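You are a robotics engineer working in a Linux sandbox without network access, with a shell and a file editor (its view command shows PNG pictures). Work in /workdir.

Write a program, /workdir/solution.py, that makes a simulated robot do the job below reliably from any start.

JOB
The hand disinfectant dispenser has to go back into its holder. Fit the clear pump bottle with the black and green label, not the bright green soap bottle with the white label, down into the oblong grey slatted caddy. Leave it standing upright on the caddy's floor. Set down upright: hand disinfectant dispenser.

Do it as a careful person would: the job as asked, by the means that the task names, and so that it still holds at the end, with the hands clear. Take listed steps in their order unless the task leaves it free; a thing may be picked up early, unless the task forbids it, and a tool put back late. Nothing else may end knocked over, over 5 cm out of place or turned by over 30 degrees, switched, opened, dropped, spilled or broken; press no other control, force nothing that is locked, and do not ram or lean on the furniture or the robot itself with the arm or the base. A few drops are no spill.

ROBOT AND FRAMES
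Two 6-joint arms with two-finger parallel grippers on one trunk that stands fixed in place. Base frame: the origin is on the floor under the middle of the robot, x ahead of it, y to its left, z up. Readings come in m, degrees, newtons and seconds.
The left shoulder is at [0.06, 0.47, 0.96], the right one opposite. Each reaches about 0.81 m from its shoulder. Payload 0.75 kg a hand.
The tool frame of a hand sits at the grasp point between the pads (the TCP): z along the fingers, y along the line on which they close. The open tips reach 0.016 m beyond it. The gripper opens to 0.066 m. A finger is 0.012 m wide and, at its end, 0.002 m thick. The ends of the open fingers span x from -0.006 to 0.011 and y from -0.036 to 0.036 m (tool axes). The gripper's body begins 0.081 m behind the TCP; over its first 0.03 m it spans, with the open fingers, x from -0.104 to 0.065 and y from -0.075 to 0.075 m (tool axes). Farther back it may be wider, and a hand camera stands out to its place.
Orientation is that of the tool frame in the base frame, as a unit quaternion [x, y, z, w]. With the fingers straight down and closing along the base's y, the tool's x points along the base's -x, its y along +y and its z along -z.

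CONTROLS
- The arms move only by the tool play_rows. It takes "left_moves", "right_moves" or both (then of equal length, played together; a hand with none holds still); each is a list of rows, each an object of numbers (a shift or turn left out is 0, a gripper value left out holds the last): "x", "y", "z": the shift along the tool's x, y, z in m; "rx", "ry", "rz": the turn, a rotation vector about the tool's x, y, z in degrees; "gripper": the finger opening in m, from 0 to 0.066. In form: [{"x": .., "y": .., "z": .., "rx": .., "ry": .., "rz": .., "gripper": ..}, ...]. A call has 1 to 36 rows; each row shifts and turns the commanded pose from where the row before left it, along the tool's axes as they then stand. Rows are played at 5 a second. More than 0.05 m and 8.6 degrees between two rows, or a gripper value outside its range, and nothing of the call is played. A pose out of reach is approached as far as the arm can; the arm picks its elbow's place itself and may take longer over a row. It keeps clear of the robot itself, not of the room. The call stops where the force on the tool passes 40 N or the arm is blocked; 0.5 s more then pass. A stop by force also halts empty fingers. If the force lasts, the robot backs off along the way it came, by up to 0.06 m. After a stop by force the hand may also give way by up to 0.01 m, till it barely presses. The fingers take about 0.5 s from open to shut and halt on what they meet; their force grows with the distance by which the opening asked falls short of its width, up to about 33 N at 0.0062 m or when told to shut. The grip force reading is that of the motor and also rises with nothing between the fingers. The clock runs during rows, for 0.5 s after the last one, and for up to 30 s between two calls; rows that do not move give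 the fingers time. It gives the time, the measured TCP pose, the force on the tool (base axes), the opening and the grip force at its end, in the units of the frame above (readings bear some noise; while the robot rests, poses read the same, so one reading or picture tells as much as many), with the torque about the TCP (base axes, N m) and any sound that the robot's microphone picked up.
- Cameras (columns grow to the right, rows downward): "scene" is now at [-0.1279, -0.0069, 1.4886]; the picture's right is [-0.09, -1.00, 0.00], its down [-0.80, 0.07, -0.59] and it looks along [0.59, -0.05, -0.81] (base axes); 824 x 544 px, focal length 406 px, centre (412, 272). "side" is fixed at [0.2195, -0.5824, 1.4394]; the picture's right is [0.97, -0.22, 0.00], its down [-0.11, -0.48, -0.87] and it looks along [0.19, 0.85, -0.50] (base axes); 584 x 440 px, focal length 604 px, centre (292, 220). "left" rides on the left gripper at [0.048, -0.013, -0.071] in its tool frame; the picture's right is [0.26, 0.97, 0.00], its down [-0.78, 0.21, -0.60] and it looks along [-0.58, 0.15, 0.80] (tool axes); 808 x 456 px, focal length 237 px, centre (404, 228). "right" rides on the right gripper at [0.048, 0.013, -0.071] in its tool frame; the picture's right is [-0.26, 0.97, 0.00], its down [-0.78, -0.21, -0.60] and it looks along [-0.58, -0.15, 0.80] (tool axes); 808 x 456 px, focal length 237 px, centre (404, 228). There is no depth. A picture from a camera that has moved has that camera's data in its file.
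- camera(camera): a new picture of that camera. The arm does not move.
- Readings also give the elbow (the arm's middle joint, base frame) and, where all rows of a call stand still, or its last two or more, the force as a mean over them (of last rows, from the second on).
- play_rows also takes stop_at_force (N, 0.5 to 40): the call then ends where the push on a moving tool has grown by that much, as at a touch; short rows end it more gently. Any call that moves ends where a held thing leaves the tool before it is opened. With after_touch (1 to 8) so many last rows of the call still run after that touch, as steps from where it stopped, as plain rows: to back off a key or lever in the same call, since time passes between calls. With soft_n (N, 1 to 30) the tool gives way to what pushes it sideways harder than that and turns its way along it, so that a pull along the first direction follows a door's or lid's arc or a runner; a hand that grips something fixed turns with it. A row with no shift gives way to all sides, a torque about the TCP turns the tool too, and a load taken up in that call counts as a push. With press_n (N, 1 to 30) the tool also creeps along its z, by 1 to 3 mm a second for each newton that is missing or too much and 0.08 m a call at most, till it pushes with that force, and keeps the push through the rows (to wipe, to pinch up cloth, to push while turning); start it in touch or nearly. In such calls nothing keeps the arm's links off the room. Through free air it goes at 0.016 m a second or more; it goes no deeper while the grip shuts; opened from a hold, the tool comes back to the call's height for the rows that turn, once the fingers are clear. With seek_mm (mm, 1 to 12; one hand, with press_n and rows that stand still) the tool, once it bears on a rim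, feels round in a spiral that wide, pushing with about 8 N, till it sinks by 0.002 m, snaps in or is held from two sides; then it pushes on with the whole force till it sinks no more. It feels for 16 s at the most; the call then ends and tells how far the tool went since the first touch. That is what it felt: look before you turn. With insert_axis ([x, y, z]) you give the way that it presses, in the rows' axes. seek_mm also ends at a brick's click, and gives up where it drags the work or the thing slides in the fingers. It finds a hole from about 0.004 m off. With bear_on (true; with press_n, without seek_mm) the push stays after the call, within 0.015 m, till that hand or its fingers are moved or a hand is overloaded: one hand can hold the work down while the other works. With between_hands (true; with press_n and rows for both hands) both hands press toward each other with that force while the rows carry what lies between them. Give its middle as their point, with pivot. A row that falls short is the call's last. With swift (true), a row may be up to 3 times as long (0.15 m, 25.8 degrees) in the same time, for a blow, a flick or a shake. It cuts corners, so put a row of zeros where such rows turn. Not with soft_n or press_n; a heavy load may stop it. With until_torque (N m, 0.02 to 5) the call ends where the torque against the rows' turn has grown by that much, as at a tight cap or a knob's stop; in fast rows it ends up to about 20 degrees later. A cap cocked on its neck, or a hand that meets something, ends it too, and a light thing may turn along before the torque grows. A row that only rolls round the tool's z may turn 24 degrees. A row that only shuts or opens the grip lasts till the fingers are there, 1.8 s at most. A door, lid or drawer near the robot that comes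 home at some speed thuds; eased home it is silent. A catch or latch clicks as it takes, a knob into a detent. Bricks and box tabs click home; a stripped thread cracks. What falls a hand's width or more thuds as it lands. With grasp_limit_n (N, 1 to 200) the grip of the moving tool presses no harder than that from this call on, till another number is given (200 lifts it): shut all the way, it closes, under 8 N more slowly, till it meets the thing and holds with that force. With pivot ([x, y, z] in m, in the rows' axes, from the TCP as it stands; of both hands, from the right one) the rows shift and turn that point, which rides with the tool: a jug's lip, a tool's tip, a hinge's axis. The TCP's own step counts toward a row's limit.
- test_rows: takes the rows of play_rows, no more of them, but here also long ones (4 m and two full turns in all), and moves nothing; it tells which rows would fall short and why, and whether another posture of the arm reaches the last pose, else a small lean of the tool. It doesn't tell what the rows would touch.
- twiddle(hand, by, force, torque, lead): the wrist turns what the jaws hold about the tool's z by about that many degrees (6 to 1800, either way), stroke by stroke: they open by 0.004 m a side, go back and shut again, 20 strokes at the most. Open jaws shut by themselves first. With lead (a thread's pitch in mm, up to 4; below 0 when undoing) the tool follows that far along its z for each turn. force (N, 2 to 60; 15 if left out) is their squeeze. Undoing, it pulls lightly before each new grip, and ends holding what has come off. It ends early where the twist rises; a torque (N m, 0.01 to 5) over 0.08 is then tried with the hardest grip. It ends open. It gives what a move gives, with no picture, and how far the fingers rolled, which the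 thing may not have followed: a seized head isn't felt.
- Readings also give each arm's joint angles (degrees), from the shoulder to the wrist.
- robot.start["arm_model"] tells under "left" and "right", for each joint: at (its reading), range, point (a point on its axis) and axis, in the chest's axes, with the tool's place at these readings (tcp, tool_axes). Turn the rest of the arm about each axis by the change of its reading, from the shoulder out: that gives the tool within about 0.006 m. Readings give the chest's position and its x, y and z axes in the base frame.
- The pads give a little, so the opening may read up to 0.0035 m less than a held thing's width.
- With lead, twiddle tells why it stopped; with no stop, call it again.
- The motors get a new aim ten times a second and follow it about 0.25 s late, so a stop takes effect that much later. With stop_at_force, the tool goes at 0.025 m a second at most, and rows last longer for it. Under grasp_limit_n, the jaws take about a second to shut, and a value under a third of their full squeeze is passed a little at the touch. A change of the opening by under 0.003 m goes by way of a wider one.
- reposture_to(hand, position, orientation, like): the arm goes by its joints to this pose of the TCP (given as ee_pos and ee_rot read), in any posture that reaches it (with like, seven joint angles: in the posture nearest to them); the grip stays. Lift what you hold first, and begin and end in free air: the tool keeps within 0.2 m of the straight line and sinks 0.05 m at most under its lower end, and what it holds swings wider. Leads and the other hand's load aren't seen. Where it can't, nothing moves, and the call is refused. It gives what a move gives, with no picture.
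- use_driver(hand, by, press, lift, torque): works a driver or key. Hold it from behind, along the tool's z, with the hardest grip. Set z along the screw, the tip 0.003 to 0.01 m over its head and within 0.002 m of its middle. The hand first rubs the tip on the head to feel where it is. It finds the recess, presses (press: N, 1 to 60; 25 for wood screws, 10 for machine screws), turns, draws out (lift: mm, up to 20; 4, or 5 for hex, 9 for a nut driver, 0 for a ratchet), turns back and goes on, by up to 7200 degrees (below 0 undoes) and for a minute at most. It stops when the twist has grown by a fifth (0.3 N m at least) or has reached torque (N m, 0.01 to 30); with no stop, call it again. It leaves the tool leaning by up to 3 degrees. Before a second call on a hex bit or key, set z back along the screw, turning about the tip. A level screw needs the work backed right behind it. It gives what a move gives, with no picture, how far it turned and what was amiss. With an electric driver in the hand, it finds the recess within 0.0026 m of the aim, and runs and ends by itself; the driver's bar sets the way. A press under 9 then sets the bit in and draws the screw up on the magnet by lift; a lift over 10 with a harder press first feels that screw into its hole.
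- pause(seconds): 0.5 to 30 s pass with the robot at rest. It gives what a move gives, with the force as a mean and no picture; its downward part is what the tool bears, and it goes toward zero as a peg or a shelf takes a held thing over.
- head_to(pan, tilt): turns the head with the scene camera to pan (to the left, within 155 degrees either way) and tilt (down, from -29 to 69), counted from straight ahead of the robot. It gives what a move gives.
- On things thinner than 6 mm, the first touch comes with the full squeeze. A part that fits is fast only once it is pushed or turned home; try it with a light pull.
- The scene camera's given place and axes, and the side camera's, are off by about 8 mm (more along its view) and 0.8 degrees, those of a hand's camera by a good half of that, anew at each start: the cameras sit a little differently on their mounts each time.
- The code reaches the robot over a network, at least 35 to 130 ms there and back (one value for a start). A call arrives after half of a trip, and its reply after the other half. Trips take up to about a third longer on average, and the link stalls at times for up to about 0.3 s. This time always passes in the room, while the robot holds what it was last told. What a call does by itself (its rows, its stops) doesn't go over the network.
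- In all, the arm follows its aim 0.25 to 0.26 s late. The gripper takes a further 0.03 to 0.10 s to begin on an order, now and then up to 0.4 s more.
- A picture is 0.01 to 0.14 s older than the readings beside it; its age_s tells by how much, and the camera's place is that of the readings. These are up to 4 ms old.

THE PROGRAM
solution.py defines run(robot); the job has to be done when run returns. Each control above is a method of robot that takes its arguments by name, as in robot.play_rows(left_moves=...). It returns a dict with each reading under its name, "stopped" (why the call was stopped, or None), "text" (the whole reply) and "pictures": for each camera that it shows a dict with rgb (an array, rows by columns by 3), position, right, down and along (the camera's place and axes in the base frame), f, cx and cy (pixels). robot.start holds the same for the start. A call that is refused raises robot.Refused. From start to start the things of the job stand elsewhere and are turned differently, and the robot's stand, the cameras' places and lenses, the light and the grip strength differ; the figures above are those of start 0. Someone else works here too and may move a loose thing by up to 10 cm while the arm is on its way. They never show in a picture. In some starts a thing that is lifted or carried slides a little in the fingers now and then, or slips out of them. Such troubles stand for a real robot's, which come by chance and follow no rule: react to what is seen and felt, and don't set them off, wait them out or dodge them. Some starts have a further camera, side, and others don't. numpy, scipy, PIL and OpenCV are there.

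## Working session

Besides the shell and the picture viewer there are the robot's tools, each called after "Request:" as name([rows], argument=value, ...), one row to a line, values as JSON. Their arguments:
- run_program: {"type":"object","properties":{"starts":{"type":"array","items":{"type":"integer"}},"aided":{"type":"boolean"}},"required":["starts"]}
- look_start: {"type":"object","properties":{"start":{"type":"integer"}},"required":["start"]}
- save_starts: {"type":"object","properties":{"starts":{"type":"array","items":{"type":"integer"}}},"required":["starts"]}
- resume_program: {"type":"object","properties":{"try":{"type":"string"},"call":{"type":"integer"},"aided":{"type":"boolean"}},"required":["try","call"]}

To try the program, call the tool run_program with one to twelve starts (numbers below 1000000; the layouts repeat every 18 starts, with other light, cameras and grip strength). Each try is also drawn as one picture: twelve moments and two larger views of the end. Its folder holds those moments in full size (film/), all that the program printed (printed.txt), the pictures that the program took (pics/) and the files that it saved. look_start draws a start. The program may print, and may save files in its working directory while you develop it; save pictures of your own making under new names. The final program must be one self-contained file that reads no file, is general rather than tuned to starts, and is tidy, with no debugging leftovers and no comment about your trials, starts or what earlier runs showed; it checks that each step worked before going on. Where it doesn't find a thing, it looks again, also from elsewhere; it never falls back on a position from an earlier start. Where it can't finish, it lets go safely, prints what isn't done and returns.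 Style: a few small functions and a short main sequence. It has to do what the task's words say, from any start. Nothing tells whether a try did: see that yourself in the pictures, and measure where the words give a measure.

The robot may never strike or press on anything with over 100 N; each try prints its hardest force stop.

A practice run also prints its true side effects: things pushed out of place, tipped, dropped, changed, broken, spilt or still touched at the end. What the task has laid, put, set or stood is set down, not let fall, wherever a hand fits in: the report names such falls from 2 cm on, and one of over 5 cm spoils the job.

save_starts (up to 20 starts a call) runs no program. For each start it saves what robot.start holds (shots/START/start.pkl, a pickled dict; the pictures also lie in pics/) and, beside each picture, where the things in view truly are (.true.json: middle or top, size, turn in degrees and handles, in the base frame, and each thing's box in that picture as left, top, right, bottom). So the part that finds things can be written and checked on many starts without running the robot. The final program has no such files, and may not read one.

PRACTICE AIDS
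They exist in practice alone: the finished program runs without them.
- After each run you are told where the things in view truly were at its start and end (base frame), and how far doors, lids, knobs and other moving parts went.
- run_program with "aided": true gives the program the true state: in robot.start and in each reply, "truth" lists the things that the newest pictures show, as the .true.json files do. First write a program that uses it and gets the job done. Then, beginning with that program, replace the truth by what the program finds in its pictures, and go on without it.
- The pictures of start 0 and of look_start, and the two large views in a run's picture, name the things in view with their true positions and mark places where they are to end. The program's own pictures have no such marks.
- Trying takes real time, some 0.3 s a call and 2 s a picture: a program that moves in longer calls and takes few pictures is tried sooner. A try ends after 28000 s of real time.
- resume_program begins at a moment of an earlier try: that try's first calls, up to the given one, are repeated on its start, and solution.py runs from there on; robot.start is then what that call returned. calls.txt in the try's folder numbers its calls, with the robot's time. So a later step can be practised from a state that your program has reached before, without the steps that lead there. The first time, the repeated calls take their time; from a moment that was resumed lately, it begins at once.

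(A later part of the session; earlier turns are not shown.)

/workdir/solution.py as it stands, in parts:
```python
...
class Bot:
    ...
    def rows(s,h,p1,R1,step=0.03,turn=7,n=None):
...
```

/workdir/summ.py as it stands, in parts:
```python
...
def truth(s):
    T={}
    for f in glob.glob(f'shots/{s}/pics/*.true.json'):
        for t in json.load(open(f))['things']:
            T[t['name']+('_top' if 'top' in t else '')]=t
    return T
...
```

```bash
cd /workdir; cat > mont.py <<'E'
import sys
from PIL import Image
def mont(fs,out,cols=2,scale=1.0,crop=None):
    ims=[Image.open(f) if isinstance(f,str) else f for f in fs]
    if crop: ims=[i.crop(crop) for i in ims]
    ims=[i.resize((int(i.width*scale),int(i.height*scale)),Image.LANCZOS) for i in ims]
    w=max(i.width for i in ims);h=max(i.height for i in ims)
    W=Image.new('RGB',(w*cols,h*((len(ims)+cols-1)//cols)))
    for k,i in enumerate(ims): W.paste(i,((k%cols)*w,(k//cols)*h))
    W.save(out)
E
python3 -c "
from mont import *
r='runs/002_start0/pics/';q='runs/002_start4/pics/'
mont([r+'012_left.png',r+'015_left.png',r+'019_left.png',r+'023_left.png',q+'015_left.png',q+'032_left.png'],'/tmp/a.png',2,0.9)
mont([r+'010_scene.png',r+'024_scene.png',q+'033_scene.png',q+'036_scene.png'],'/tmp/b.png',2,2.6,(290,170,590,350))
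"; ls runs/002_start4/pics/*.png | xargs -n1 basename | tr '\n' ' '
```

```text
000_left.png 000_right.png 000_scene.png 000_side.png 010_scene.png 012_left.png 014_left.png 019_left.png 020_scene.png 021_side.png 023_left.png 024_scene.png 025_side.png 027_left.png 029_left.png 030_scene.png 033_left.png 034_scene.png 035_side.png 037_scene.png 039_side.png 041_side.png 043_side.png 045_side.png 048_side.png 050_side.png 051_scene.png 054_left.png 055_scene.png Traceback (most recent call last):
  File "<string>", line 4, in <module>
    mont([r+'012_left.png',r+'015_left.png',r+'019_left.png',r+'023_left.png',q+'015_left.png',q+'032_left.png'],'/tmp/a.png',2,0.9)
    ~~~~^^^^^^^^^^^^^^^^^^^^^^^^^^^^^^^^^^^^^^^^^^^^^^^^^^^^^^^^^^^^^^^^^^^^^^^^^^^^^^^^^^^^^^^^^^^^^^^^^^^^^^^^^^^^^^^^^^^^^^^^^^^^
  File "/workdir/mont.py", line 4, in mont
    ims=[Image.open(f) if isinstance(f,str) else f for f in fs]
         ~~~~~~~~~~^^^
    fp = builtins.open(filename, "rb")
FileNotFoundError: [Errno 2] No such file or directory: 'runs/002_start4/pics/015_left.png'
```

View /tmp/a.png

```text
The path /tmp/a.png does not exist. Please provide a valid path.
```

View /tmp/b.png

```text
The path /tmp/b.png does not exist. Please provide a valid path.
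```

```bash
cd /workdir; python3 -c "
from mont import *
r='runs/002_start0/pics/';q='runs/002_start4/pics/'
mont([r+'012_left.png',r+'015_left.png',r+'019_left.png',r+'023_left.png',q+'014_left.png',q+'033_left.png'],'/tmp/a.png',2,0.9)
mont([r+'010_scene.png',r+'024_scene.png',q+'034_scene.png',q+'037_scene.png'],'/tmp/b.png',2,2.6,(290,170,590,350))
"
```

```text
(no output)
```

View /tmp/a.png

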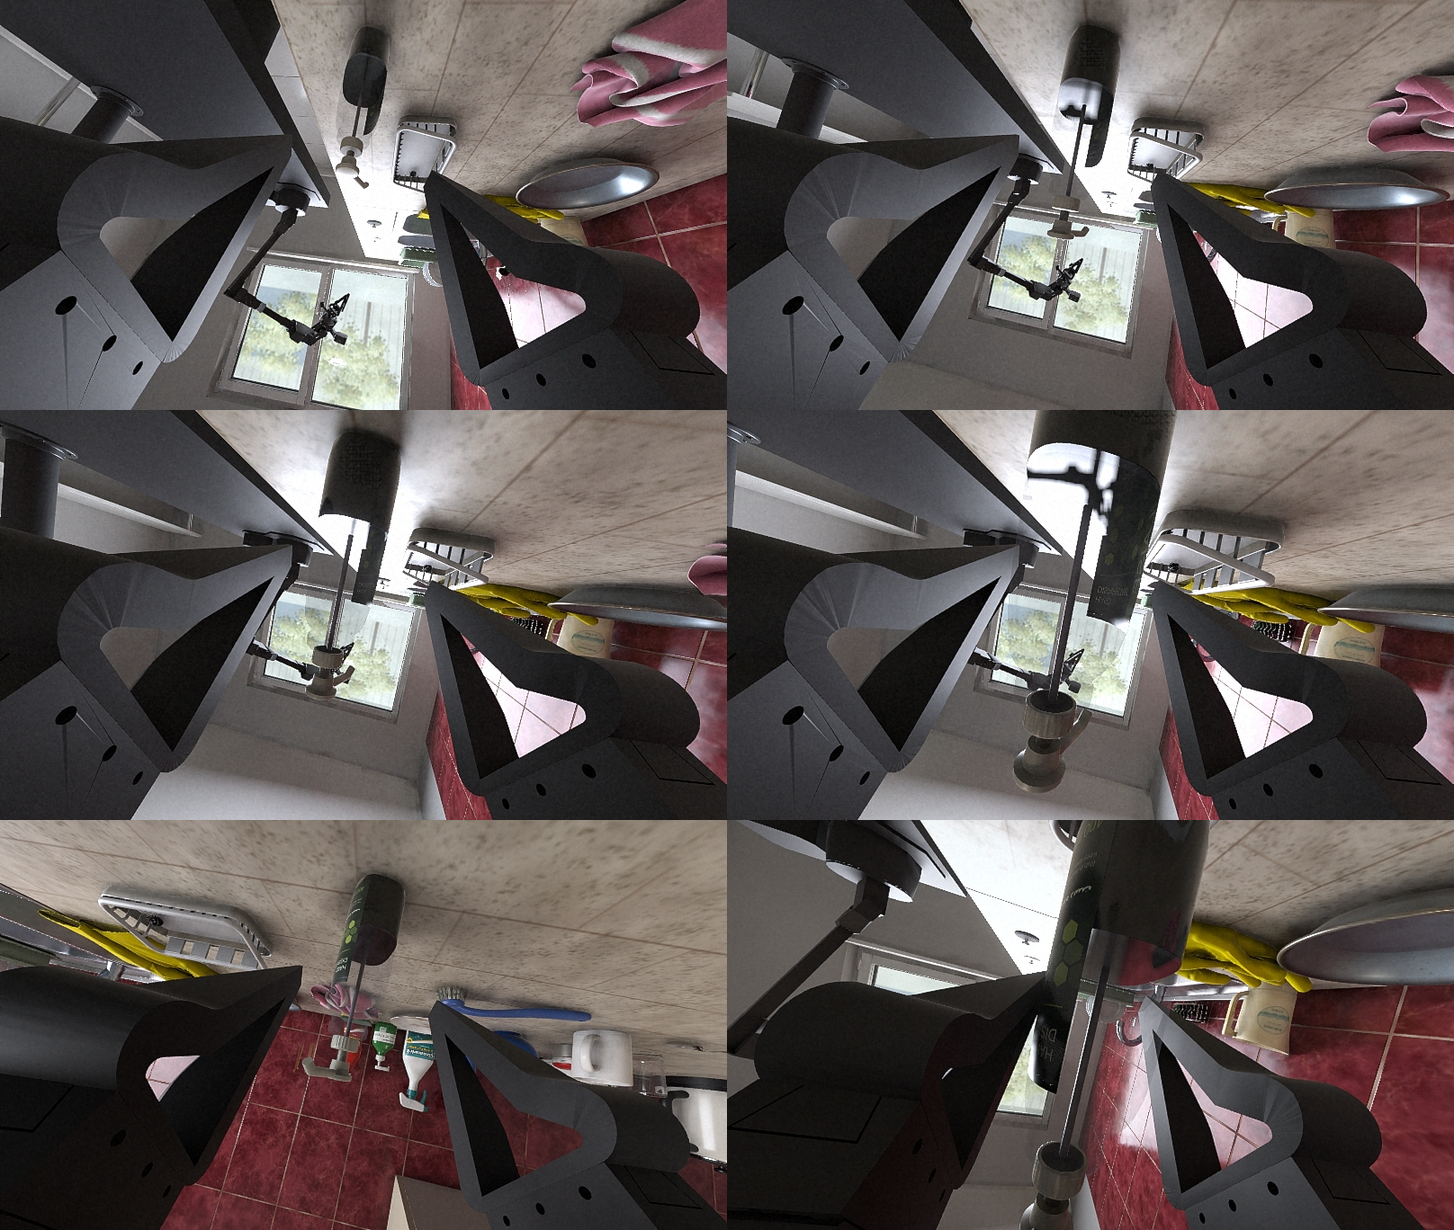

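View /tmp/b.png

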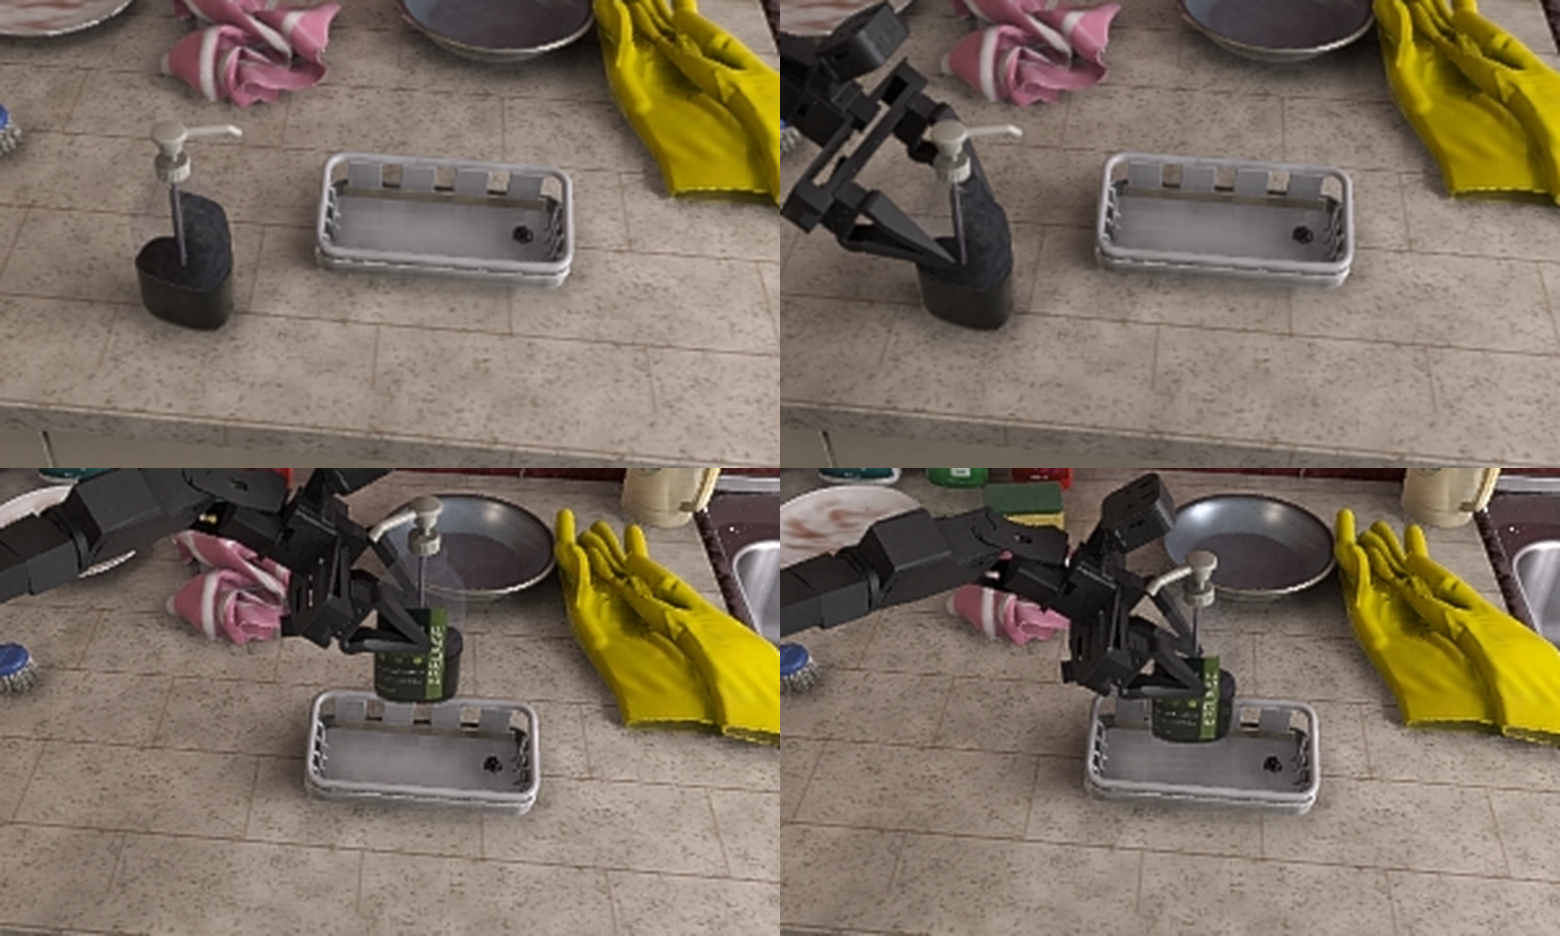

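```bash
cd /workdir; head -c 900 runs/002_start4/calls.txt; echo; python3 -c "
import pickle
L=pickle.load(open('runs/002_start4/log.pkl','rb'))
print(L[1][1]['text']); print(L[5][1]['text'][:400]); print(L[1][1].keys()); print(L[8][1].keys(),L[8][1]['text'])
L=pickle.load(open('runs/002_start0/log.pkl','rb'))
for t,r,p in L:
    if r['stopped']: print(r['text'][:500], r.keys())
"; cat runs/002_start4/pics/010_scene.json
```

```text
1 0.8 s play_rows
2 1.7 s play_rows
3 4.7 s play_rows
4 5.5 s play_rows
5 6.6 s play_rows
6 10.6 s play_rows
7 11.7 s head_to
8 11.7 s camera
9 14.7 s play_rows
10 14.8 s camera
11 16.2 s play_rows
12 16.2 s camera
13 17.2 s play_rows
14 17.9 s play_rows
15 18.7 s play_rows
16 18.8 s camera
17 18.8 s camera
18 18.9 s camera
19 20.7 s play_rows
20 20.7 s camera
21 20.8 s camera
22 20.9 s camera
23 22.3 s play_rows
24 22.4 s camera
25 24.2 s play_rows
26 24.2 s camera
27 24.3 s camera
28 27.8 s play_rows
29 28.5 s play_rows
30 28.6 s camera
31 28.6 s camera
32 28.7 s camera
33 30.3 s play_rows
34 30.3 s camera
35 31.5 s play_rows
36 31.6 s camera
37 32.7 s play_rows
38 32.8 s camera
39 34.0 s play_rows
40 34.0 s camera
41 35.2 s play_rows
42 35.2 s camera
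43 36.4 s play_rows
44 36.5 s camera
45 37.6 s play_rows
46 37.7 s camera
47 37.8 s camera
48 40.0 s play_rows
49 41.9 s play_rows
50 42
time_s: 0.8
left_ee_pos: [0.3271, 0.2608, 1.1278]
left_ee_rot: [0.0, 1.0, 0.002, -0.002]
left_force: [-10.4, 9.1, -10.0]
left_wrist_torque: [-0.19, -0.3, 0.03]
left_width: 0.0659
left_gripper_force: 0.0
left_joint angles: [38.1, -2.2, 0.0, 79.6, 0.0, 102.9, 38.1]
left_elbow: [0.098, 0.44, 1.2622]
right_ee_pos: [0.2833, -0.062, 1.1005]
right_ee_rot: [-0.001, 1.0, -0.007, -0.003]
right_force: [-4.9, -7.9, -7.2]
right_wrist_torque: [0.31, -0.26, -0.04]
right_width: 0.0659
right_gripper_force: 0.1
right_joint angles: [61.3, 25.7, 0.0, 45.7, 0.0, 109.5, 61.2]
right_elbow: [0.1481, -0.3089, 1.2042]
left joints allow a turn about the tool's z of: [210.0, -130.0]
chest position: [-0.0001, -0.0001, 0.9601]
chest axes: [[1.0, 0.0, 0.0], [0.0, 1.0, 0.0], [0.0, 0.0, 1.0]]
head pan, tilt: [2.7, 42.5]
time_s: 6.6
left_ee_pos: [0.3282, 0.5989, 1.2208]
left_ee_rot: [0.0, 0.954, -0.003, 0.298]
left_force: [-4.0, -5.5, -6.3]
left_wrist_torque: [-0.1, 0.35, -0.05]
left_width: 0.0659
left_gripper_force: 0.1
left_joint angles: [-40.1, -24.3, 0.0, 89.2, 21.8, 87.7, -35.7]
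left_elbow: [0.0071, 0.4248, 1.258]
right_ee_pos: [0.2559, -0.1122, 1.1689]
right_ee_rot: [-0.001, 1.0, -0.011, -0.006]
right_force:
dict_keys(['stopped', 'text', 'time_s', 'left_ee_pos', 'left_ee_rot', 'left_force', 'left_wrist_torque', 'left_width', 'left_gripper_force', 'left_joint angles', 'left_elbow', 'right_ee_pos', 'right_ee_rot', 'right_force', 'right_wrist_torque', 'right_width', 'right_gripper_force', 'right_joint angles', 'right_elbow', "left joints allow a turn about the tool's z of", 'chest position', 'chest axes', 'head pan, tilt', 'truth'])
dict_keys(['stopped', 'text', 'taken', 'truth']) taken
time_s: 30.6
left_ee_pos: [0.475, 0.0481, 1.0607]
left_ee_rot: [0.643, 0.615, -0.332, 0.314]
left_force: [19.5, -13.4, 1.3]
left_wrist_torque: [-0.03, -0.26, 0.36]
left_width: 0.0
left_gripper_force: 25.0
left_joint angles: [31.5, 28.9, 0.0, 64.2, 51.9, 65.2, -74.8]
left_elbow: [0.2278, 0.3668, 1.194]
right_ee_pos: [0.3257, -0.6104, 1.2174]
right_ee_rot: [0.006, 0.951, 0.02, 0.308]
right_force: [-0.6, 1.3, -0.8]
right_wrist_torque: [-0.12, -0.04, -0.07]
right_width: 0.066
right_gripper_force: 0. dict_keys(['stopped', 'text', 'time_s', 'left_ee_pos', 'left_ee_rot', 'left_force', 'left_wrist_torque', 'left_width', 'left_gripper_force', 'left_joint angles', 'left_elbow', 'right_ee_pos', 'right_ee_rot', 'right_force', 'right_wrist_torque', 'right_width', 'right_gripper_force', 'right_joint angles', 'right_elbow', "left joints allow a turn about the tool's z of", 'chest position', 'chest axes', 'head pan, tilt', 'stopped in row 9 (left hand)', 'truth'])
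{"position": [-0.1187, 0.0078, 1.5016], "right": [0.0879, -0.9961, 0.0], "down": [-0.7048, -0.0622, -0.7067], "along": [0.704, 0.0621, -0.7075], "f": 351.4, "cx": 412.0, "cy": 272.0, "age_s": 0.023}
```

```bash
cd /workdir; cat > motion.py <<'E'
import numpy as np
from scipy.spatial.transform import Rotation, Slerp
UP=np.array([0,0,1.0])
HAND, UPPER_ARM, FOREARM, REACH = 0.2, 0.306, 0.3, 0.595
def facing(heading,pitch):
    return Rotation.from_euler('ZY',[heading,90+pitch],degrees=True)
def ahead(h): return np.array([np.cos(np.radians(h)),np.sin(np.radians(h)),0])
def wrap(a,p=360): return (a+p/2)%p-p/2
class Stopped(Exception): pass
class Arm:
    def __init__(self,robot,name):
        self.robot,self.name,self.reply=robot,name,robot.start
        self.side=1 if name=='left' else -1
        self.shoulder=np.add(robot.start['chest position'],robot.start['arm_model'][name]['point'][1])
        self.aim=self.pose()
    def read(self,w): return self.reply[f'{self.name}_{w}']
    def pose(self): return np.array(self.read('ee_pos')),Rotation.from_quat(self.read('ee_rot'))
    def wrist(self,pos,rot): return pos-HAND*rot.apply(UP)-self.shoulder
    def ease(self,pos,rot):
        w=self.wrist(pos,rot); d=np.linalg.norm(w)
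        if not 0.2<d<REACH: return -1
        rise=np.arcsin(w[2]/d)-np.arccos((d*d+FOREARM**2-UPPER_ARM**2)/(2*d*FOREARM))
        f=np.cos(rise)*ahead(np.degrees(np.arctan2(w[1],w[0])))+np.sin(rise)*UP
        bend=np.degrees(np.arccos(f@rot.apply(UP)))
        return min((REACH-d)/0.04,(118-bend)/20,bend/25,1)
    def play(self,rows,**kw):
        for i in range(0,len(rows),36):
            self.reply=self.robot.play_rows(**{self.name+'_moves':rows[i:i+36]},**kw)
            if self.reply['stopped']:
                self.aim=self.pose(); raise Stopped(self.reply['stopped'])
    def move(self,pos,rot=None,step=0.03,turn=7):
        p0,r0=self.aim; rot=r0 if rot is None else rot
        n=1+int(max(np.linalg.norm(pos-p0)/step,np.degrees((r0.inv()*rot).magnitude())/turn))
        path=Slerp([0,n],Rotation.concatenate([r0,rot])); rows=[]
        for i in range(1,n+1):
            p,r=p0+(pos-p0)*i/n,path(i)
            w=self.wrist(p,r)
            p[:2]-=w[:2]*max(0,1-np.sqrt(0.6**2-w[2]**2)/np.linalg.norm(w[:2]))
            back=self.aim[1].inv()
            rows.append(dict(zip(('x','y','z','rx','ry','rz'),map(float,[*back.apply(p-self.aim[0]),*(back*r).as_rotvec(degrees=True)]))))
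            self.aim=p,r
        self.play(rows)
        p,r=self.pose()
        self.robot.say(self.name,'t',self.reply['time_s'],'aim',self.aim[0].round(3),'err',((p-self.aim[0])*1000).round(1),(r*self.aim[1].inv()).as_rotvec(degrees=True).round(1),'F',self.read('force'),'q',self.read('joint angles'),'w',self.read('width'))
    def grip(self,w): self.play([{'gripper':w}])
E
cat > devlog.py <<'E'
import pickle as _pickle
class _Spy:
    """Development wrapper: logs replies and pictures."""
    def __init__(s,r):
        s._r=r; s.start=r.start; s.Refused=r.Refused; s.truth={}; s.log=[]; s.tag=''; s.f=open('say.txt','w'); s.state={}
        s._note('start',{},r.start)
    def say(s,*a): print(*a,file=s.f,flush=True)
    def _note(s,name,kw,rep):
        t=rep.get('truth') or []
        for t in (t if isinstance(t,list) else t.get('things',[])): s.truth[t['name']+('_top' if 'top' in t else '')]=t
        s.state={**s.state,**{k:v for k,v in rep.items() if k not in('pictures','truth','text','arm_model')}}
        if rep.get('stopped'): s.say('STOP',rep['stopped'])
        for l in rep['text'].split('\n'):
            if 'sound' in l or 'heard' in l: s.say('SOUND',l)
        if name=='camera':
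            s.log.append(dict(tag=s.tag,cam=kw['camera'],pic=rep['pictures'][kw['camera']],truth=dict(s.truth),state=s.state))
            b=s.truth.get('hand disinfectant bottle'); c=s.truth.get('sink caddy')
            s.say('   PIC',len(s.log)-1,kw['camera'],s.tag,*(('true bottle',b['centre'],b['yaw'],b['tilt'],b['foot_top_z']) if b else ()),*(('caddy',c['centre'],c['yaw']) if c else ()))
        return rep
    def __getattr__(s,n):
        return lambda **kw: s._note(n,kw,getattr(s._r,n)(**kw))
    def save(s): _pickle.dump(s.log,open('log.pkl','wb'))
E
cat > aided.py <<'E'
COUNTER=0.9; GRIP=0.078; PITCH=35; LIFT=0.075
def park(arm):
    p,r=arm.aim
    arm.move(p+UP*max(0,1.14-p[2]))
    w=(p-arm.shoulder)*[1,1,0]
    arm.move(np.array([0.33,0.55*arm.side,1.2]),facing(0,55),step=0.04,turn=8)
def ok(arm,xy,h):
    return min(arm.ease(np.array([*xy,COUNTER+GRIP+z]),facing(h,PITCH)) for z in (0,LIFT))
def look(R,c,tag):
    R.tag=tag; R.camera(camera=c)
    b=R.truth['hand disinfectant bottle']; return np.array(b['centre'][:2]),b['yaw']
def once(R,arms):
    b,yaw=look(R,'scene','survey'); c=np.array(R.truth['sink caddy']['centre'][:2])
    if R.truth['hand disinfectant bottle']['tilt']>20 or np.linalg.norm(b-c)<0.05: return True
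    picks=[(ok(a,b,wrap(yaw+f)),a,wrap(yaw+f)) for a in arms for f in (0,180)]
    opts=[(min(e,ok(a,c+[0,dy],-a.side*(90-dl)))-dl/40-abs(dy-0.012)*10,a,h,c+[0,dy],-a.side*(90-dl)) for e,a,h in picks for dl in (0,5,10,15) for dy in (0.012,0.025) if min(e,ok(a,c+[0,dy],-a.side*(90-dl)))>0]
    if opts: _,arm,h,goal,gh=max(opts,key=lambda o:o[0])
    else:
        _,arm,h=max(picks,key=lambda o:o[0]); goal=np.array([c[0]-0.12,0.04]); gh=15
    R.say('PLAN',arm.name,h,goal,gh)
    g=np.array([*b,COUNTER+GRIP])
    try:
        arm.move(g-0.10*ahead(h)+0.15*UP,facing(h,60),step=0.04)
        b2,_=look(R,arm.name,'above')
        if np.linalg.norm(b2-b)>0.01: raise Stopped('moved')
        arm.move(g-0.075*ahead(h)+0.03*UP,facing(h,PITCH+5))
        b2,_=look(R,arm.name,'pre')
        if np.linalg.norm(b2-b)>0.01: raise Stopped('moved')
        arm.move(g,facing(h,PITCH),step=0.012)
        look(R,arm.name,'in')
        arm.grip(0)
        look(R,arm.name,'shut')
        arm.move(g+LIFT*UP,step=0.015)
        t=np.array([*goal,COUNTER+GRIP+LIFT])
        arm.move(t,facing(gh,PITCH),step=0.02)
        look(R,'scene','over'); look(R,arm.name,'over')
        arm.move(t-0.03*UP,step=0.01)
        look(R,'scene','half')
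        for k in range(9):
            z=arm.pose()[0][2]
            arm.move(arm.aim[0]-0.01*UP,step=0.006)
            if z-arm.pose()[0][2]<0.005: break
        look(R,'scene','down')
        arm.grip(0.066)
        arm.move(arm.pose()[0]-0.08*ahead(gh)+0.04*UP,step=0.015)
    except Stopped as e:
        R.say('EXC',e)
        arm.grip(0.066)
        look(R,'scene','lost')
        arm.move(arm.aim[0]-0.08*arm.aim[1].apply(UP))
    park(arm)
def run(robot):
    R=_Spy(robot)
    try:
        arms=[Arm(R,n) for n in ('left','right')]
        for a in arms: park(a)
        R.head_to(pan=3,tilt=45)
        for k in range(4):
            if once(R,arms): break
    finally: R.save()
E
cat motion.py devlog.py aided.py > solution.py; python3 -c "
from mont import *
q='runs/002_start4/pics/'
mont([q+'025_side.png',q+'048_side.png'],'/tmp/a.png',2,1.3)"
```

```text
(no output)
```

View /tmp/a.png

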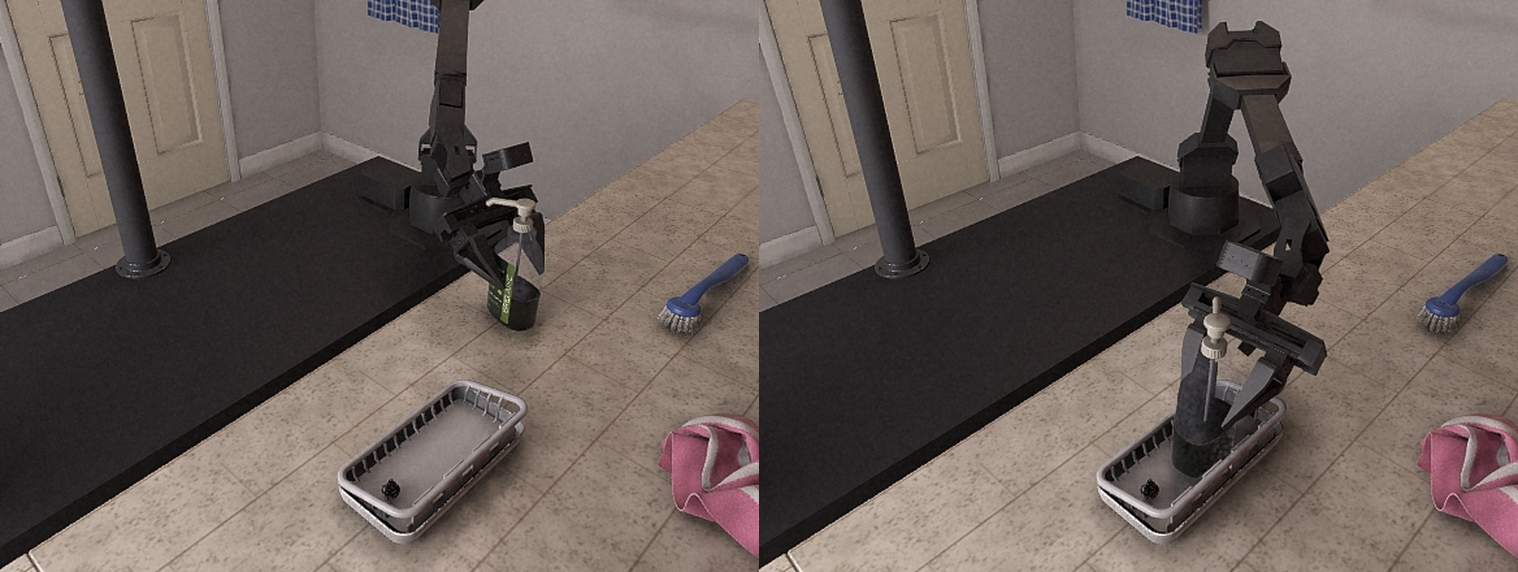

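Request:
run_program(starts=[1,2,3,5,6,7,8,9,12,15,16,17], aided=true)

```text
start 1: the program ran to its end; ended at 36 s after 31 calls; force stops 0; side effects: none; picture: runs/003_start1/film.png
truly, at the start (base frame, m): hand disinfectant bottle middle [0.374, -0.002, 0.974], turned 25.0 degrees; sink caddy top [0.51, -0.13, 0.907], turned -90.0 degrees; disinfectant pump middle [0.37, -0.01, 1.065], slid to -0.0 (shut 0.0, open 0.009); steel wool tuft middle [0.508, -0.194, 0.915], turned -90.0 degrees; sink caddy middle [0.51, -0.13, 0.926], turned -90.0 degrees; drip tray middle [0.51, -0.13, 0.908], turned -90.0 degrees; store cupboard drawer middle [0.6, -0.142, 0.777], slid to 0.0 (shut 0.0, open 0.595)
truly, at the end (base frame, m): hand disinfectant bottle middle [0.509, -0.116, 0.981], turned 91.0 degrees; sink caddy top [0.51, -0.13, 0.907], turned -90.0 degrees; sink plug middle [0.41, -0.65, 0.913], turned -90.0 degrees; mug middle [0.66, 0.58, 0.947], turned -120.0 degrees; dish brush middle [0.59, 0.37, 0.92], turned -90.0 degrees; teaspoon middle [0.62, 0.74, 0.907], turned -80.0 degrees
truly, parts that move: disinfectant pump slides from 0 (shut) to 9 (open) mm: -0 at the start, -0 to -0 on the way, -0 at the end; store cupboard drawer slides from 0 (shut) to 595 (open) mm: 0 at the start, 0 to 0 on the way, 0 at the end

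start 2: the program ran to its end; ended at 63 s after 50 calls; force stops 0; side effects: drip tray was pushed out of place; hand rub pump is still touched; picture: runs/003_start2/film.png
truly, at the start (base frame, m): hand disinfectant bottle middle [0.451, 0.117, 0.974], turned 38.0 degrees; sink caddy top [0.46, -0.08, 0.907], turned -90.0 degrees; disinfectant pump middle [0.449, 0.109, 1.065], slid to -0.0 (shut 0.0, open 0.009); steel wool tuft middle [0.458, -0.145, 0.915], turned -90.0 degrees; sink caddy middle [0.46, -0.08, 0.926], turned -90.0 degrees; drip tray middle [0.46, -0.08, 0.908], turned -90.0 degrees; dish brush middle [0.54, 0.42, 0.92], turned -90.0 degrees; store cupboard drawer middle [0.55, -0.092, 0.777], slid to 0.0 (shut 0.0, open 0.595); dish cloth middle [0.711, 0.119, 0.914], its own corners [[0.672, 0.15, 0.901], [0.628, 0.075, 0.902], [0.794, 0.048, 0.901], [0.803, 0.218, 0.904]], 29% lying open
truly, at the end (base frame, m): hand disinfectant bottle middle [0.321, 0.525, 1.012], turned 51.0 degrees; sink caddy top [0.454, -0.151, 0.907], turned -88.0 degrees; disinfectant pump middle [0.317, 0.535, 1.104], slid to -0.0 (shut 0.0, open 0.009); sink plug middle [0.36, -0.6, 0.913], turned -90.0 degrees; dish brush middle [0.54, 0.42, 0.92], turned -90.0 degrees; mug middle [0.61, 0.63, 0.947], turned -120.0 degrees; teaspoon middle [0.57, 0.79, 0.907], turned -80.0 degrees; pan cupboard drawer middle [0.55, 0.516, 0.777], slid to 0.0 (shut 0.0, open 0.595)
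truly, parts that move: disinfectant pump slides from 0 (shut) to 9 (open) mm: -0 at the start, -0 to 0.1 on the way, -0 at the end; store cupboard drawer slides from 0 (shut) to 595 (open) mm: 0 at the start, 0 to 0 on the way, 0 at the end; pan cupboard drawer slides from 0 (shut) to 595 (open) mm: 0 at the start, 0 to 0 on the way, 0 at the end; dial turns from 0 (shut) to 355 (open) degrees: 0 at the start, 0 to 0 on the way, 0 at the end

start 3: the program ran to its end; ended at 124 s after 103 calls; force stops 0; side effects: none; picture: runs/003_start3/film.png
truly, at the start (base frame, m): hand disinfectant bottle middle [0.537, 0.083, 0.974], turned 44.0 degrees; sink caddy top [0.51, -0.13, 0.907], turned -90.0 degrees; sink caddy middle [0.51, -0.13, 0.926], turned -90.0 degrees; drip tray middle [0.51, -0.13, 0.908], turned -90.0 degrees; steel wool tuft middle [0.508, -0.195, 0.915], turned -90.0 degrees; disinfectant pump middle [0.535, 0.074, 1.065], slid to -0.0 (shut 0.0, open 0.009); teaspoon middle [0.62, 0.74, 0.907], turned -80.0 degrees; mug middle [0.66, 0.58, 0.947], turned -120.0 degrees; measuring jug middle [0.665, 0.95, 0.972], turned -70.0 degrees
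truly, at the end (base frame, m): hand disinfectant bottle middle [0.661, 0.137, 0.974], turned 34.0 degrees; sink caddy top [0.51, -0.13, 0.907], turned -90.0 degrees; sink plug middle [0.41, -0.65, 0.913], turned -90.0 degrees; mug middle [0.66, 0.58, 0.947], turned -120.0 degrees; dish brush middle [0.59, 0.37, 0.92], turned -90.0 degrees
truly, parts that move: disinfectant pump slides from 0 (shut) to 9 (open) mm: -0 at the start, -0 to -0 on the way, -0 at the end; store cupboard drawer slides from 0 (shut) to 595 (open) mm: 0 at the start, 0 to 0 on the way, 0 at the end; pan cupboard drawer slides from 0 (shut) to 595 (open) mm: 0 at the start, 0 to 0 on the way, 0 at the end; soap dispenser pump slides from 0 (shut) to 13 (open) mm: -0 at the start, -0 to -0 on the way, -0 at the end

start 5: the program ran to its end; ended at 59 s after 48 calls; force stops 0; side effects: drip tray was pushed out of place; picture: runs/003_start5/film.png
truly, at the start (base frame, m): hand disinfectant bottle middle [0.321, 0.233, 0.974], turned -4.0 degrees; sink caddy top [0.46, -0.08, 0.907], turned -90.0 degrees; disinfectant pump middle [0.314, 0.229, 1.065], slid to -0.0 (shut 0.0, open 0.009); sink caddy middle [0.46, -0.08, 0.926], turned -90.0 degrees; drip tray middle [0.46, -0.08, 0.908], turned -90.0 degrees; steel wool tuft middle [0.458, -0.144, 0.915], turned -90.0 degrees; dish brush middle [0.54, 0.42, 0.92], turned -90.0 degrees; store cupboard drawer middle [0.55, -0.092, 0.777], slid to 0.0 (shut 0.0, open 0.595); dish cloth middle [0.711, 0.119, 0.914], its own corners [[0.672, 0.15, 0.901], [0.628, 0.075, 0.902], [0.794, 0.048, 0.901], [0.803, 0.218, 0.904]], 29% lying open
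truly, at the end (base frame, m): hand disinfectant bottle middle [0.493, -0.191, 0.981], turned -90.0 degrees; sink caddy top [0.496, -0.205, 0.907], turned -92.0 degrees; sink plug middle [0.36, -0.6, 0.913], turned -90.0 degrees; dish brush middle [0.54, 0.42, 0.92], turned -90.0 degrees; mug middle [0.61, 0.63, 0.947], turned -120.0 degrees; disinfectant pump middle [0.488, -0.184, 1.072], slid to -0.0 (shut 0.0, open 0.009); steel wool tuft middle [0.492, -0.267, 0.915], turned -92.0 degrees; teaspoon middle [0.57, 0.79, 0.907], turned -80.0 degrees; sink plug middle [0.36, -0.9, 0.913], turned -90.0 degrees
truly, parts that move: disinfectant pump slides from 0 (shut) to 9 (open) mm: -0 at the start, -0 to 0.8 on the way, -0 at the end; store cupboard drawer slides from 0 (shut) to 595 (open) mm: 0 at the start, 0 to 0 on the way, 0 at the end; pan cupboard drawer slides from 0 (shut) to 595 (open) mm: 0 at the start, 0 to 0 on the way, 0 at the end

start 6: the program ran to its end; ended at 37 s after 30 calls; force stops 0; side effects: none; picture: runs/003_start6/film.png
truly, at the start (base frame, m): hand disinfectant bottle middle [0.29, 0.157, 0.974], turned -70.0 degrees; sink caddy top [0.46, -0.08, 0.907], turned -90.0 degrees; disinfectant pump middle [0.283, 0.162, 1.065], slid to -0.0 (shut 0.0, open 0.009); sink caddy middle [0.46, -0.08, 0.926], turned -90.0 degrees; steel wool tuft middle [0.458, -0.145, 0.915], turned -90.0 degrees; drip tray middle [0.46, -0.08, 0.908], turned -90.0 degrees; dish brush middle [0.54, 0.42, 0.92], turned -90.0 degrees; store cupboard drawer middle [0.55, -0.092, 0.777], slid to 0.0 (shut 0.0, open 0.595); dish cloth middle [0.711, 0.119, 0.914], its own corners [[0.672, 0.15, 0.901], [0.628, 0.075,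 0.902], [0.794, 0.048, 0.901], [0.803, 0.218, 0.904]], 29% lying open
truly, at the end (base frame, m): hand disinfectant bottle middle [0.459, -0.057, 0.981], turned -79.0 degrees; sink caddy top [0.46, -0.08, 0.907], turned -90.0 degrees; sink plug middle [0.36, -0.6, 0.913], turned -90.0 degrees; dish brush middle [0.54, 0.42, 0.92], turned -90.0 degrees; mug middle [0.61, 0.63, 0.947], turned -120.0 degrees; teaspoon middle [0.57, 0.79, 0.907], turned -80.0 degrees
truly, parts that move: disinfectant pump slides from 0 (shut) to 9 (open) mm: -0 at the start, -0 to -0 on the way, -0 at the end; store cupboard drawer slides from 0 (shut) to 595 (open) mm: 0 at the start, 0 to 0 on the way, 0 at the end

start 7: the program ran to its end; ended at 35 s after 30 calls; force stops 0; side effects: none; picture: runs/003_start7/film.png
truly, at the start (base frame, m): hand disinfectant bottle middle [0.508, 0.291, 0.974], turned 30.0 degrees; sink caddy top [0.51, -0.03, 0.907], turned -90.0 degrees; disinfectant pump middle [0.504, 0.283, 1.065], slid to -0.0 (shut 0.0, open 0.009); steel wool tuft middle [0.508, -0.094, 0.915], turned -90.0 degrees; sink caddy middle [0.51, -0.03, 0.926], turned -90.0 degrees; drip tray middle [0.51, -0.03, 0.908], turned -90.0 degrees
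truly, at the end (base frame, m): hand disinfectant bottle middle [0.515, -0.031, 0.981], turned -77.0 degrees; sink caddy top [0.51, -0.03, 0.907], turned -90.0 degrees; sink plug middle [0.41, -0.55, 0.913], turned -90.0 degrees; dish brush middle [0.59, 0.47, 0.92], turned -90.0 degrees; sink plug middle [0.41, -0.85, 0.913], turned -90.0 degrees; mug middle [0.66, 0.68, 0.947], turned -120.0 degrees
truly, parts that move: disinfectant pump slides from 0 (shut) to 9 (open) mm: -0 at the start, -0 to -0 on the way, -0 at the end; store cupboard drawer slides from 0 (shut) to 595 (open) mm: 0 at the start, 0 to 0 on the way, 0 at the end; pan cupboard drawer slides from 0 (shut) to 595 (open) mm: 0 at the start, 0 to 0 on the way, 0 at the end

start 8: the program ran to its end; ended at 35 s after 30 calls; force stops 0; side effects: none; picture: runs/003_start8/film.png
truly, at the start (base frame, m): hand disinfectant bottle middle [0.563, 0.205, 0.974], turned 179.0 degrees; sink caddy top [0.51, -0.03, 0.907], turned -90.0 degrees; disinfectant pump middle [0.57, 0.21, 1.065], slid to -0.0 (shut 0.0, open 0.009); steel wool tuft middle [0.508, -0.094, 0.915], turned -90.0 degrees; sink caddy middle [0.51, -0.03, 0.926], turned -90.0 degrees; drip tray middle [0.51, -0.03, 0.908], turned -90.0 degrees; dish brush middle [0.59, 0.47, 0.92], turned -90.0 degrees
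truly, at the end (base frame, m): hand disinfectant bottle middle [0.511, -0.008, 0.981], turned 105.0 degrees; sink caddy top [0.51, -0.03, 0.907], turned -90.0 degrees; sink plug middle [0.41, -0.55, 0.913], turned -90.0 degrees; dish brush middle [0.59, 0.47, 0.92], turned -90.0 degrees; sink plug middle [0.41, -0.85, 0.913], turned -90.0 degrees; mug middle [0.66, 0.68, 0.947], turned -120.0 degrees
truly, parts that move: disinfectant pump slides from 0 (shut) to 9 (open) mm: -0 at the start, -0 to -0 on the way, -0 at the end; store cupboard drawer slides from 0 (shut) to 595 (open) mm: 0 at the start, 0 to 0 on the way, 0 at the end; pan cupboard drawer slides from 0 (shut) to 595 (open) mm: 0 at the start, 0 to 0 on the way, 0 at the end; washing-up liquid flip lid turns from 0 (shut) to 150 (open) degrees: -0 at the start, -0 to -0 on the way, -0 at the end

start 9: the program ran to its end; ended at 38 s after 31 calls; force stops 0; side effects: none; picture: runs/003_start9/film.png
truly, at the start (base frame, m): hand disinfectant bottle middle [0.365, 0.072, 0.974], turned -172.0 degrees; sink caddy top [0.46, -0.13, 0.907], turned -90.0 degrees; disinfectant pump middle [0.371, 0.078, 1.065], slid to -0.0 (shut 0.0, open 0.009); steel wool tuft middle [0.458, -0.195, 0.915], turned -90.0 degrees; sink caddy middle [0.46, -0.13, 0.926], turned -90.0 degrees; drip tray middle [0.46, -0.13, 0.908], turned -90.0 degrees; dish brush middle [0.54, 0.37, 0.92], turned -90.0 degrees; store cupboard drawer middle [0.55, -0.142, 0.777], slid to 0.0 (shut 0.0, open 0.595)
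truly, at the end (base frame, m): hand disinfectant bottle middle [0.471, -0.101, 0.981], turned -96.0 degrees; sink caddy top [0.46, -0.13, 0.907], turned -90.0 degrees; sink plug middle [0.36, -0.65, 0.913], turned -90.0 degrees; mug middle [0.61, 0.58, 0.947], turned -120.0 degrees; dish brush middle [0.54, 0.37, 0.92], turned -90.0 degrees; teaspoon middle [0.57, 0.74, 0.907], turned -80.0 degrees; rubber glove middle [0.657, -0.415, 0.924]
truly, parts that move: disinfectant pump slides from 0 (shut) to 9 (open) mm: -0 at the start, -0 to -0 on the way, -0 at the end; store cupboard drawer slides from 0 (shut) to 595 (open) mm: 0 at the start, 0 to 0 on the way, 0 at the end

start 12: the program ran to its end; ended at 38 s after 31 calls; force stops 0; side effects: none; picture: runs/003_start12/film.png
truly, at the start (base frame, m): hand disinfectant bottle middle [0.431, 0.126, 0.974], turned -127.0 degrees; sink caddy top [0.51, -0.23, 0.907], turned -90.0 degrees; sink caddy middle [0.51, -0.23, 0.926], turned -90.0 degrees; drip tray middle [0.51, -0.23, 0.908], turned -90.0 degrees; steel wool tuft middle [0.508, -0.294, 0.915], turned -90.0 degrees; disinfectant pump middle [0.431, 0.135, 1.065], slid to -0.0 (shut 0.0, open 0.009); teaspoon middle [0.62, 0.64, 0.907], turned -80.0 degrees; measuring jug middle [0.665, 0.85, 0.972], turned -70.0 degrees; mug middle [0.66, 0.48, 0.947], turned -120.0 degrees; tumbler middle [0.76, 0.67, 0.946], turned -90.0 degrees; store cupboard drawer middle [0.6, -0.242, 0.777], slid to 0.0 (shut 0.0, open 0.595)
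truly, at the end (base frame, m): hand disinfectant bottle middle [0.514, -0.216, 0.981], turned -89.0 degrees; sink caddy top [0.51, -0.23, 0.907], turned -90.0 degrees; sink plug middle [0.41, -0.75, 0.913], turned -90.0 degrees; disinfectant pump middle [0.509, -0.209, 1.072], slid to -0.0 (shut 0.0, open 0.009); steel wool tuft middle [0.509, -0.294, 0.915], turned -90.0 degrees; teaspoon middle [0.62, 0.64, 0.907], turned -80.0 degrees; mug middle [0.66, 0.48, 0.947], turned -120.0 degrees
truly, parts that move: disinfectant pump slides from 0 (shut) to 9 (open) mm: -0 at the start, -0 to -0 on the way, -0 at the end; store cupboard drawer slides from 0 (shut) to 595 (open) mm: 0 at the start, 0 to 0 on the way, 0 at the end; pan cupboard drawer slides from 0 (shut) to 595 (open) mm: 0 at the start, 0 to 0 on the way, 0 at the end

start 15: the program ran to its end; ended at 36 s after 30 calls; force stops 0; side effects: none; picture: runs/003_start15/film.png
truly, at the start (base frame, m): hand disinfectant bottle middle [0.545, 0.256, 0.974], turned -145.0 degrees; sink caddy top [0.46, -0.03, 0.907], turned -90.0 degrees; disinfectant pump middle [0.548, 0.264, 1.065], slid to -0.0 (shut 0.0, open 0.009); steel wool tuft middle [0.458, -0.094, 0.915], turned -90.0 degrees; sink caddy middle [0.46, -0.03, 0.926], turned -90.0 degrees; drip tray middle [0.46, -0.03, 0.908], turned -90.0 degrees; dish brush middle [0.54, 0.47, 0.92], turned -90.0 degrees; store cupboard drawer middle [0.55, -0.042, 0.777], slid to 0.0 (shut 0.0, open 0.595); dish cloth middle [0.711, 0.169, 0.914], its own corners [[0.672, 0.2, 0.901], [0.628, 0.125, 0.902], [0.794, 0.098, 0.901], [0.803, 0.268, 0.904]], 29% lying open
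truly, at the end (base frame, m): hand disinfectant bottle middle [0.459, -0.015, 0.981], turned 86.0 degrees; sink caddy top [0.46, -0.03, 0.907], turned -90.0 degrees; sink plug middle [0.36, -0.55, 0.913], turned -90.0 degrees; dish brush middle [0.54, 0.47, 0.92], turned -90.0 degrees; mug middle [0.61, 0.68, 0.947], turned -120.0 degrees; sink plug middle [0.36, -0.85, 0.913], turned -90.0 degrees
truly, parts that move: disinfectant pump slides from 0 (shut) to 9 (open) mm: -0 at the start, -0 to -0 on the way, -0 at the end; store cupboard drawer slides from 0 (shut) to 595 (open) mm: 0 at the start, 0 to 0 on the way, 0 at the end; pan cupboard drawer slides from 0 (shut) to 595 (open) mm: 0 at the start, 0 to 0 on the way, 0 at the end; soap dispenser pump slides from 0 (shut) to 13 (open) mm: -0 at the start, -0 to -0 on the way, -0 at the end

start 16: the program ran to its end; ended at 37 s after 31 calls; force stops 0; side effects: none; picture: runs/003_start16/film.png
truly, at the start (base frame, m): hand disinfectant bottle middle [0.547, 0.123, 0.974], turned -26.0 degrees; sink caddy top [0.51, -0.08, 0.907], turned -90.0 degrees; steel wool tuft middle [0.508, -0.145, 0.915], turned -90.0 degrees; sink caddy middle [0.51, -0.08, 0.926], turned -90.0 degrees; drip tray middle [0.51, -0.08, 0.908], turned -90.0 degrees; disinfectant pump middle [0.538, 0.121, 1.065], slid to -0.0 (shut 0.0, open 0.009); teaspoon middle [0.62, 0.79, 0.907], turned -80.0 degrees; mug middle [0.66, 0.63, 0.947], turned -120.0 degrees
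truly, at the end (base frame, m): hand disinfectant bottle middle [0.515, -0.06, 0.981], turned -71.0 degrees; sink caddy top [0.51, -0.081, 0.907], turned -90.0 degrees; sink plug middle [0.41, -0.6, 0.913], turned -90.0 degrees; dish brush middle [0.59, 0.42, 0.92], turned -90.0 degrees; mug middle [0.66, 0.63, 0.947], turned -120.0 degrees
truly, parts that move: disinfectant pump slides from 0 (shut) to 9 (open) mm: -0 at the start, -0 to -0 on the way, -0 at the end; store cupboard drawer slides from 0 (shut) to 595 (open) mm: 0 at the start, 0 to 0 on the way, 0 at the end; pan cupboard drawer slides from 0 (shut) to 595 (open) mm: 0 at the start, 0 to 0 on the way, 0 at the end

start 17: the program ran to its end; ended at 64 s after 54 calls; force stops 0; side effects: none; picture: runs/003_start17/film.png
truly, at the start (base frame, m): hand disinfectant bottle middle [0.406, 0.194, 0.974], turned -80.0 degrees; sink caddy top [0.46, -0.18, 0.907], turned -90.0 degrees; sink caddy middle [0.46, -0.18, 0.926], turned -90.0 degrees; drip tray middle [0.46, -0.18, 0.908], turned -90.0 degrees; steel wool tuft middle [0.458, -0.245, 0.915], turned -90.0 degrees; teaspoon middle [0.57, 0.69, 0.907], turned -80.0 degrees; disinfectant pump middle [0.4, 0.2, 1.065], slid to -0.0 (shut 0.0, open 0.009); measuring jug middle [0.615, 0.9, 0.972], turned -70.0 degrees; mug middle [0.61, 0.53, 0.947], turned -120.0 degrees; tumbler middle [0.71, 0.72, 0.946], turned -90.0 degrees; kitchen scale tare button middle [0.549, 1.035, 0.919], slid to -0.0 (shut 0.0, open 0.002); store cupboard drawer middle [0.55, -0.192, 0.777], slid to 0.0 (shut 0.0, open 0.595)
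truly, at the end (base frame, m): hand disinfectant bottle middle [0.464, -0.16, 0.981], turned 86.0 degrees; sink caddy top [0.46, -0.18, 0.907], turned -90.0 degrees; sink plug middle [0.36, -0.7, 0.913], turned -90.0 degrees; mug middle [0.61, 0.53, 0.947], turned -120.0 degrees; teaspoon middle [0.57, 0.69, 0.907], turned -80.0 degrees; disinfectant pump middle [0.468, -0.168, 1.072], slid to -0.0 (shut 0.0, open 0.009); rubber glove middle [0.657, -0.465, 0.924]; dish brush middle [0.54, 0.32, 0.92], turned -90.0 degrees; steel wool tuft middle [0.458, -0.245, 0.915], turned -90.0 degrees
truly, parts that move: disinfectant pump slides from 0 (shut) to 9 (open) mm: -0 at the start, -0 to -0 on the way, -0 at the end; kitchen scale tare button slides from 0 (shut) to 2 (open) mm: -0 at the start, -0 to -0 on the way, -0 at the end; store cupboard drawer slides from 0 (shut) to 595 (open) mm: 0 at the start, 0 to 0 on the way, 0 at the end; pan cupboard drawer slides from 0 (shut) to 595 (open) mm: 0 at the start, 0 to 0 on the way, 0 at the end
```

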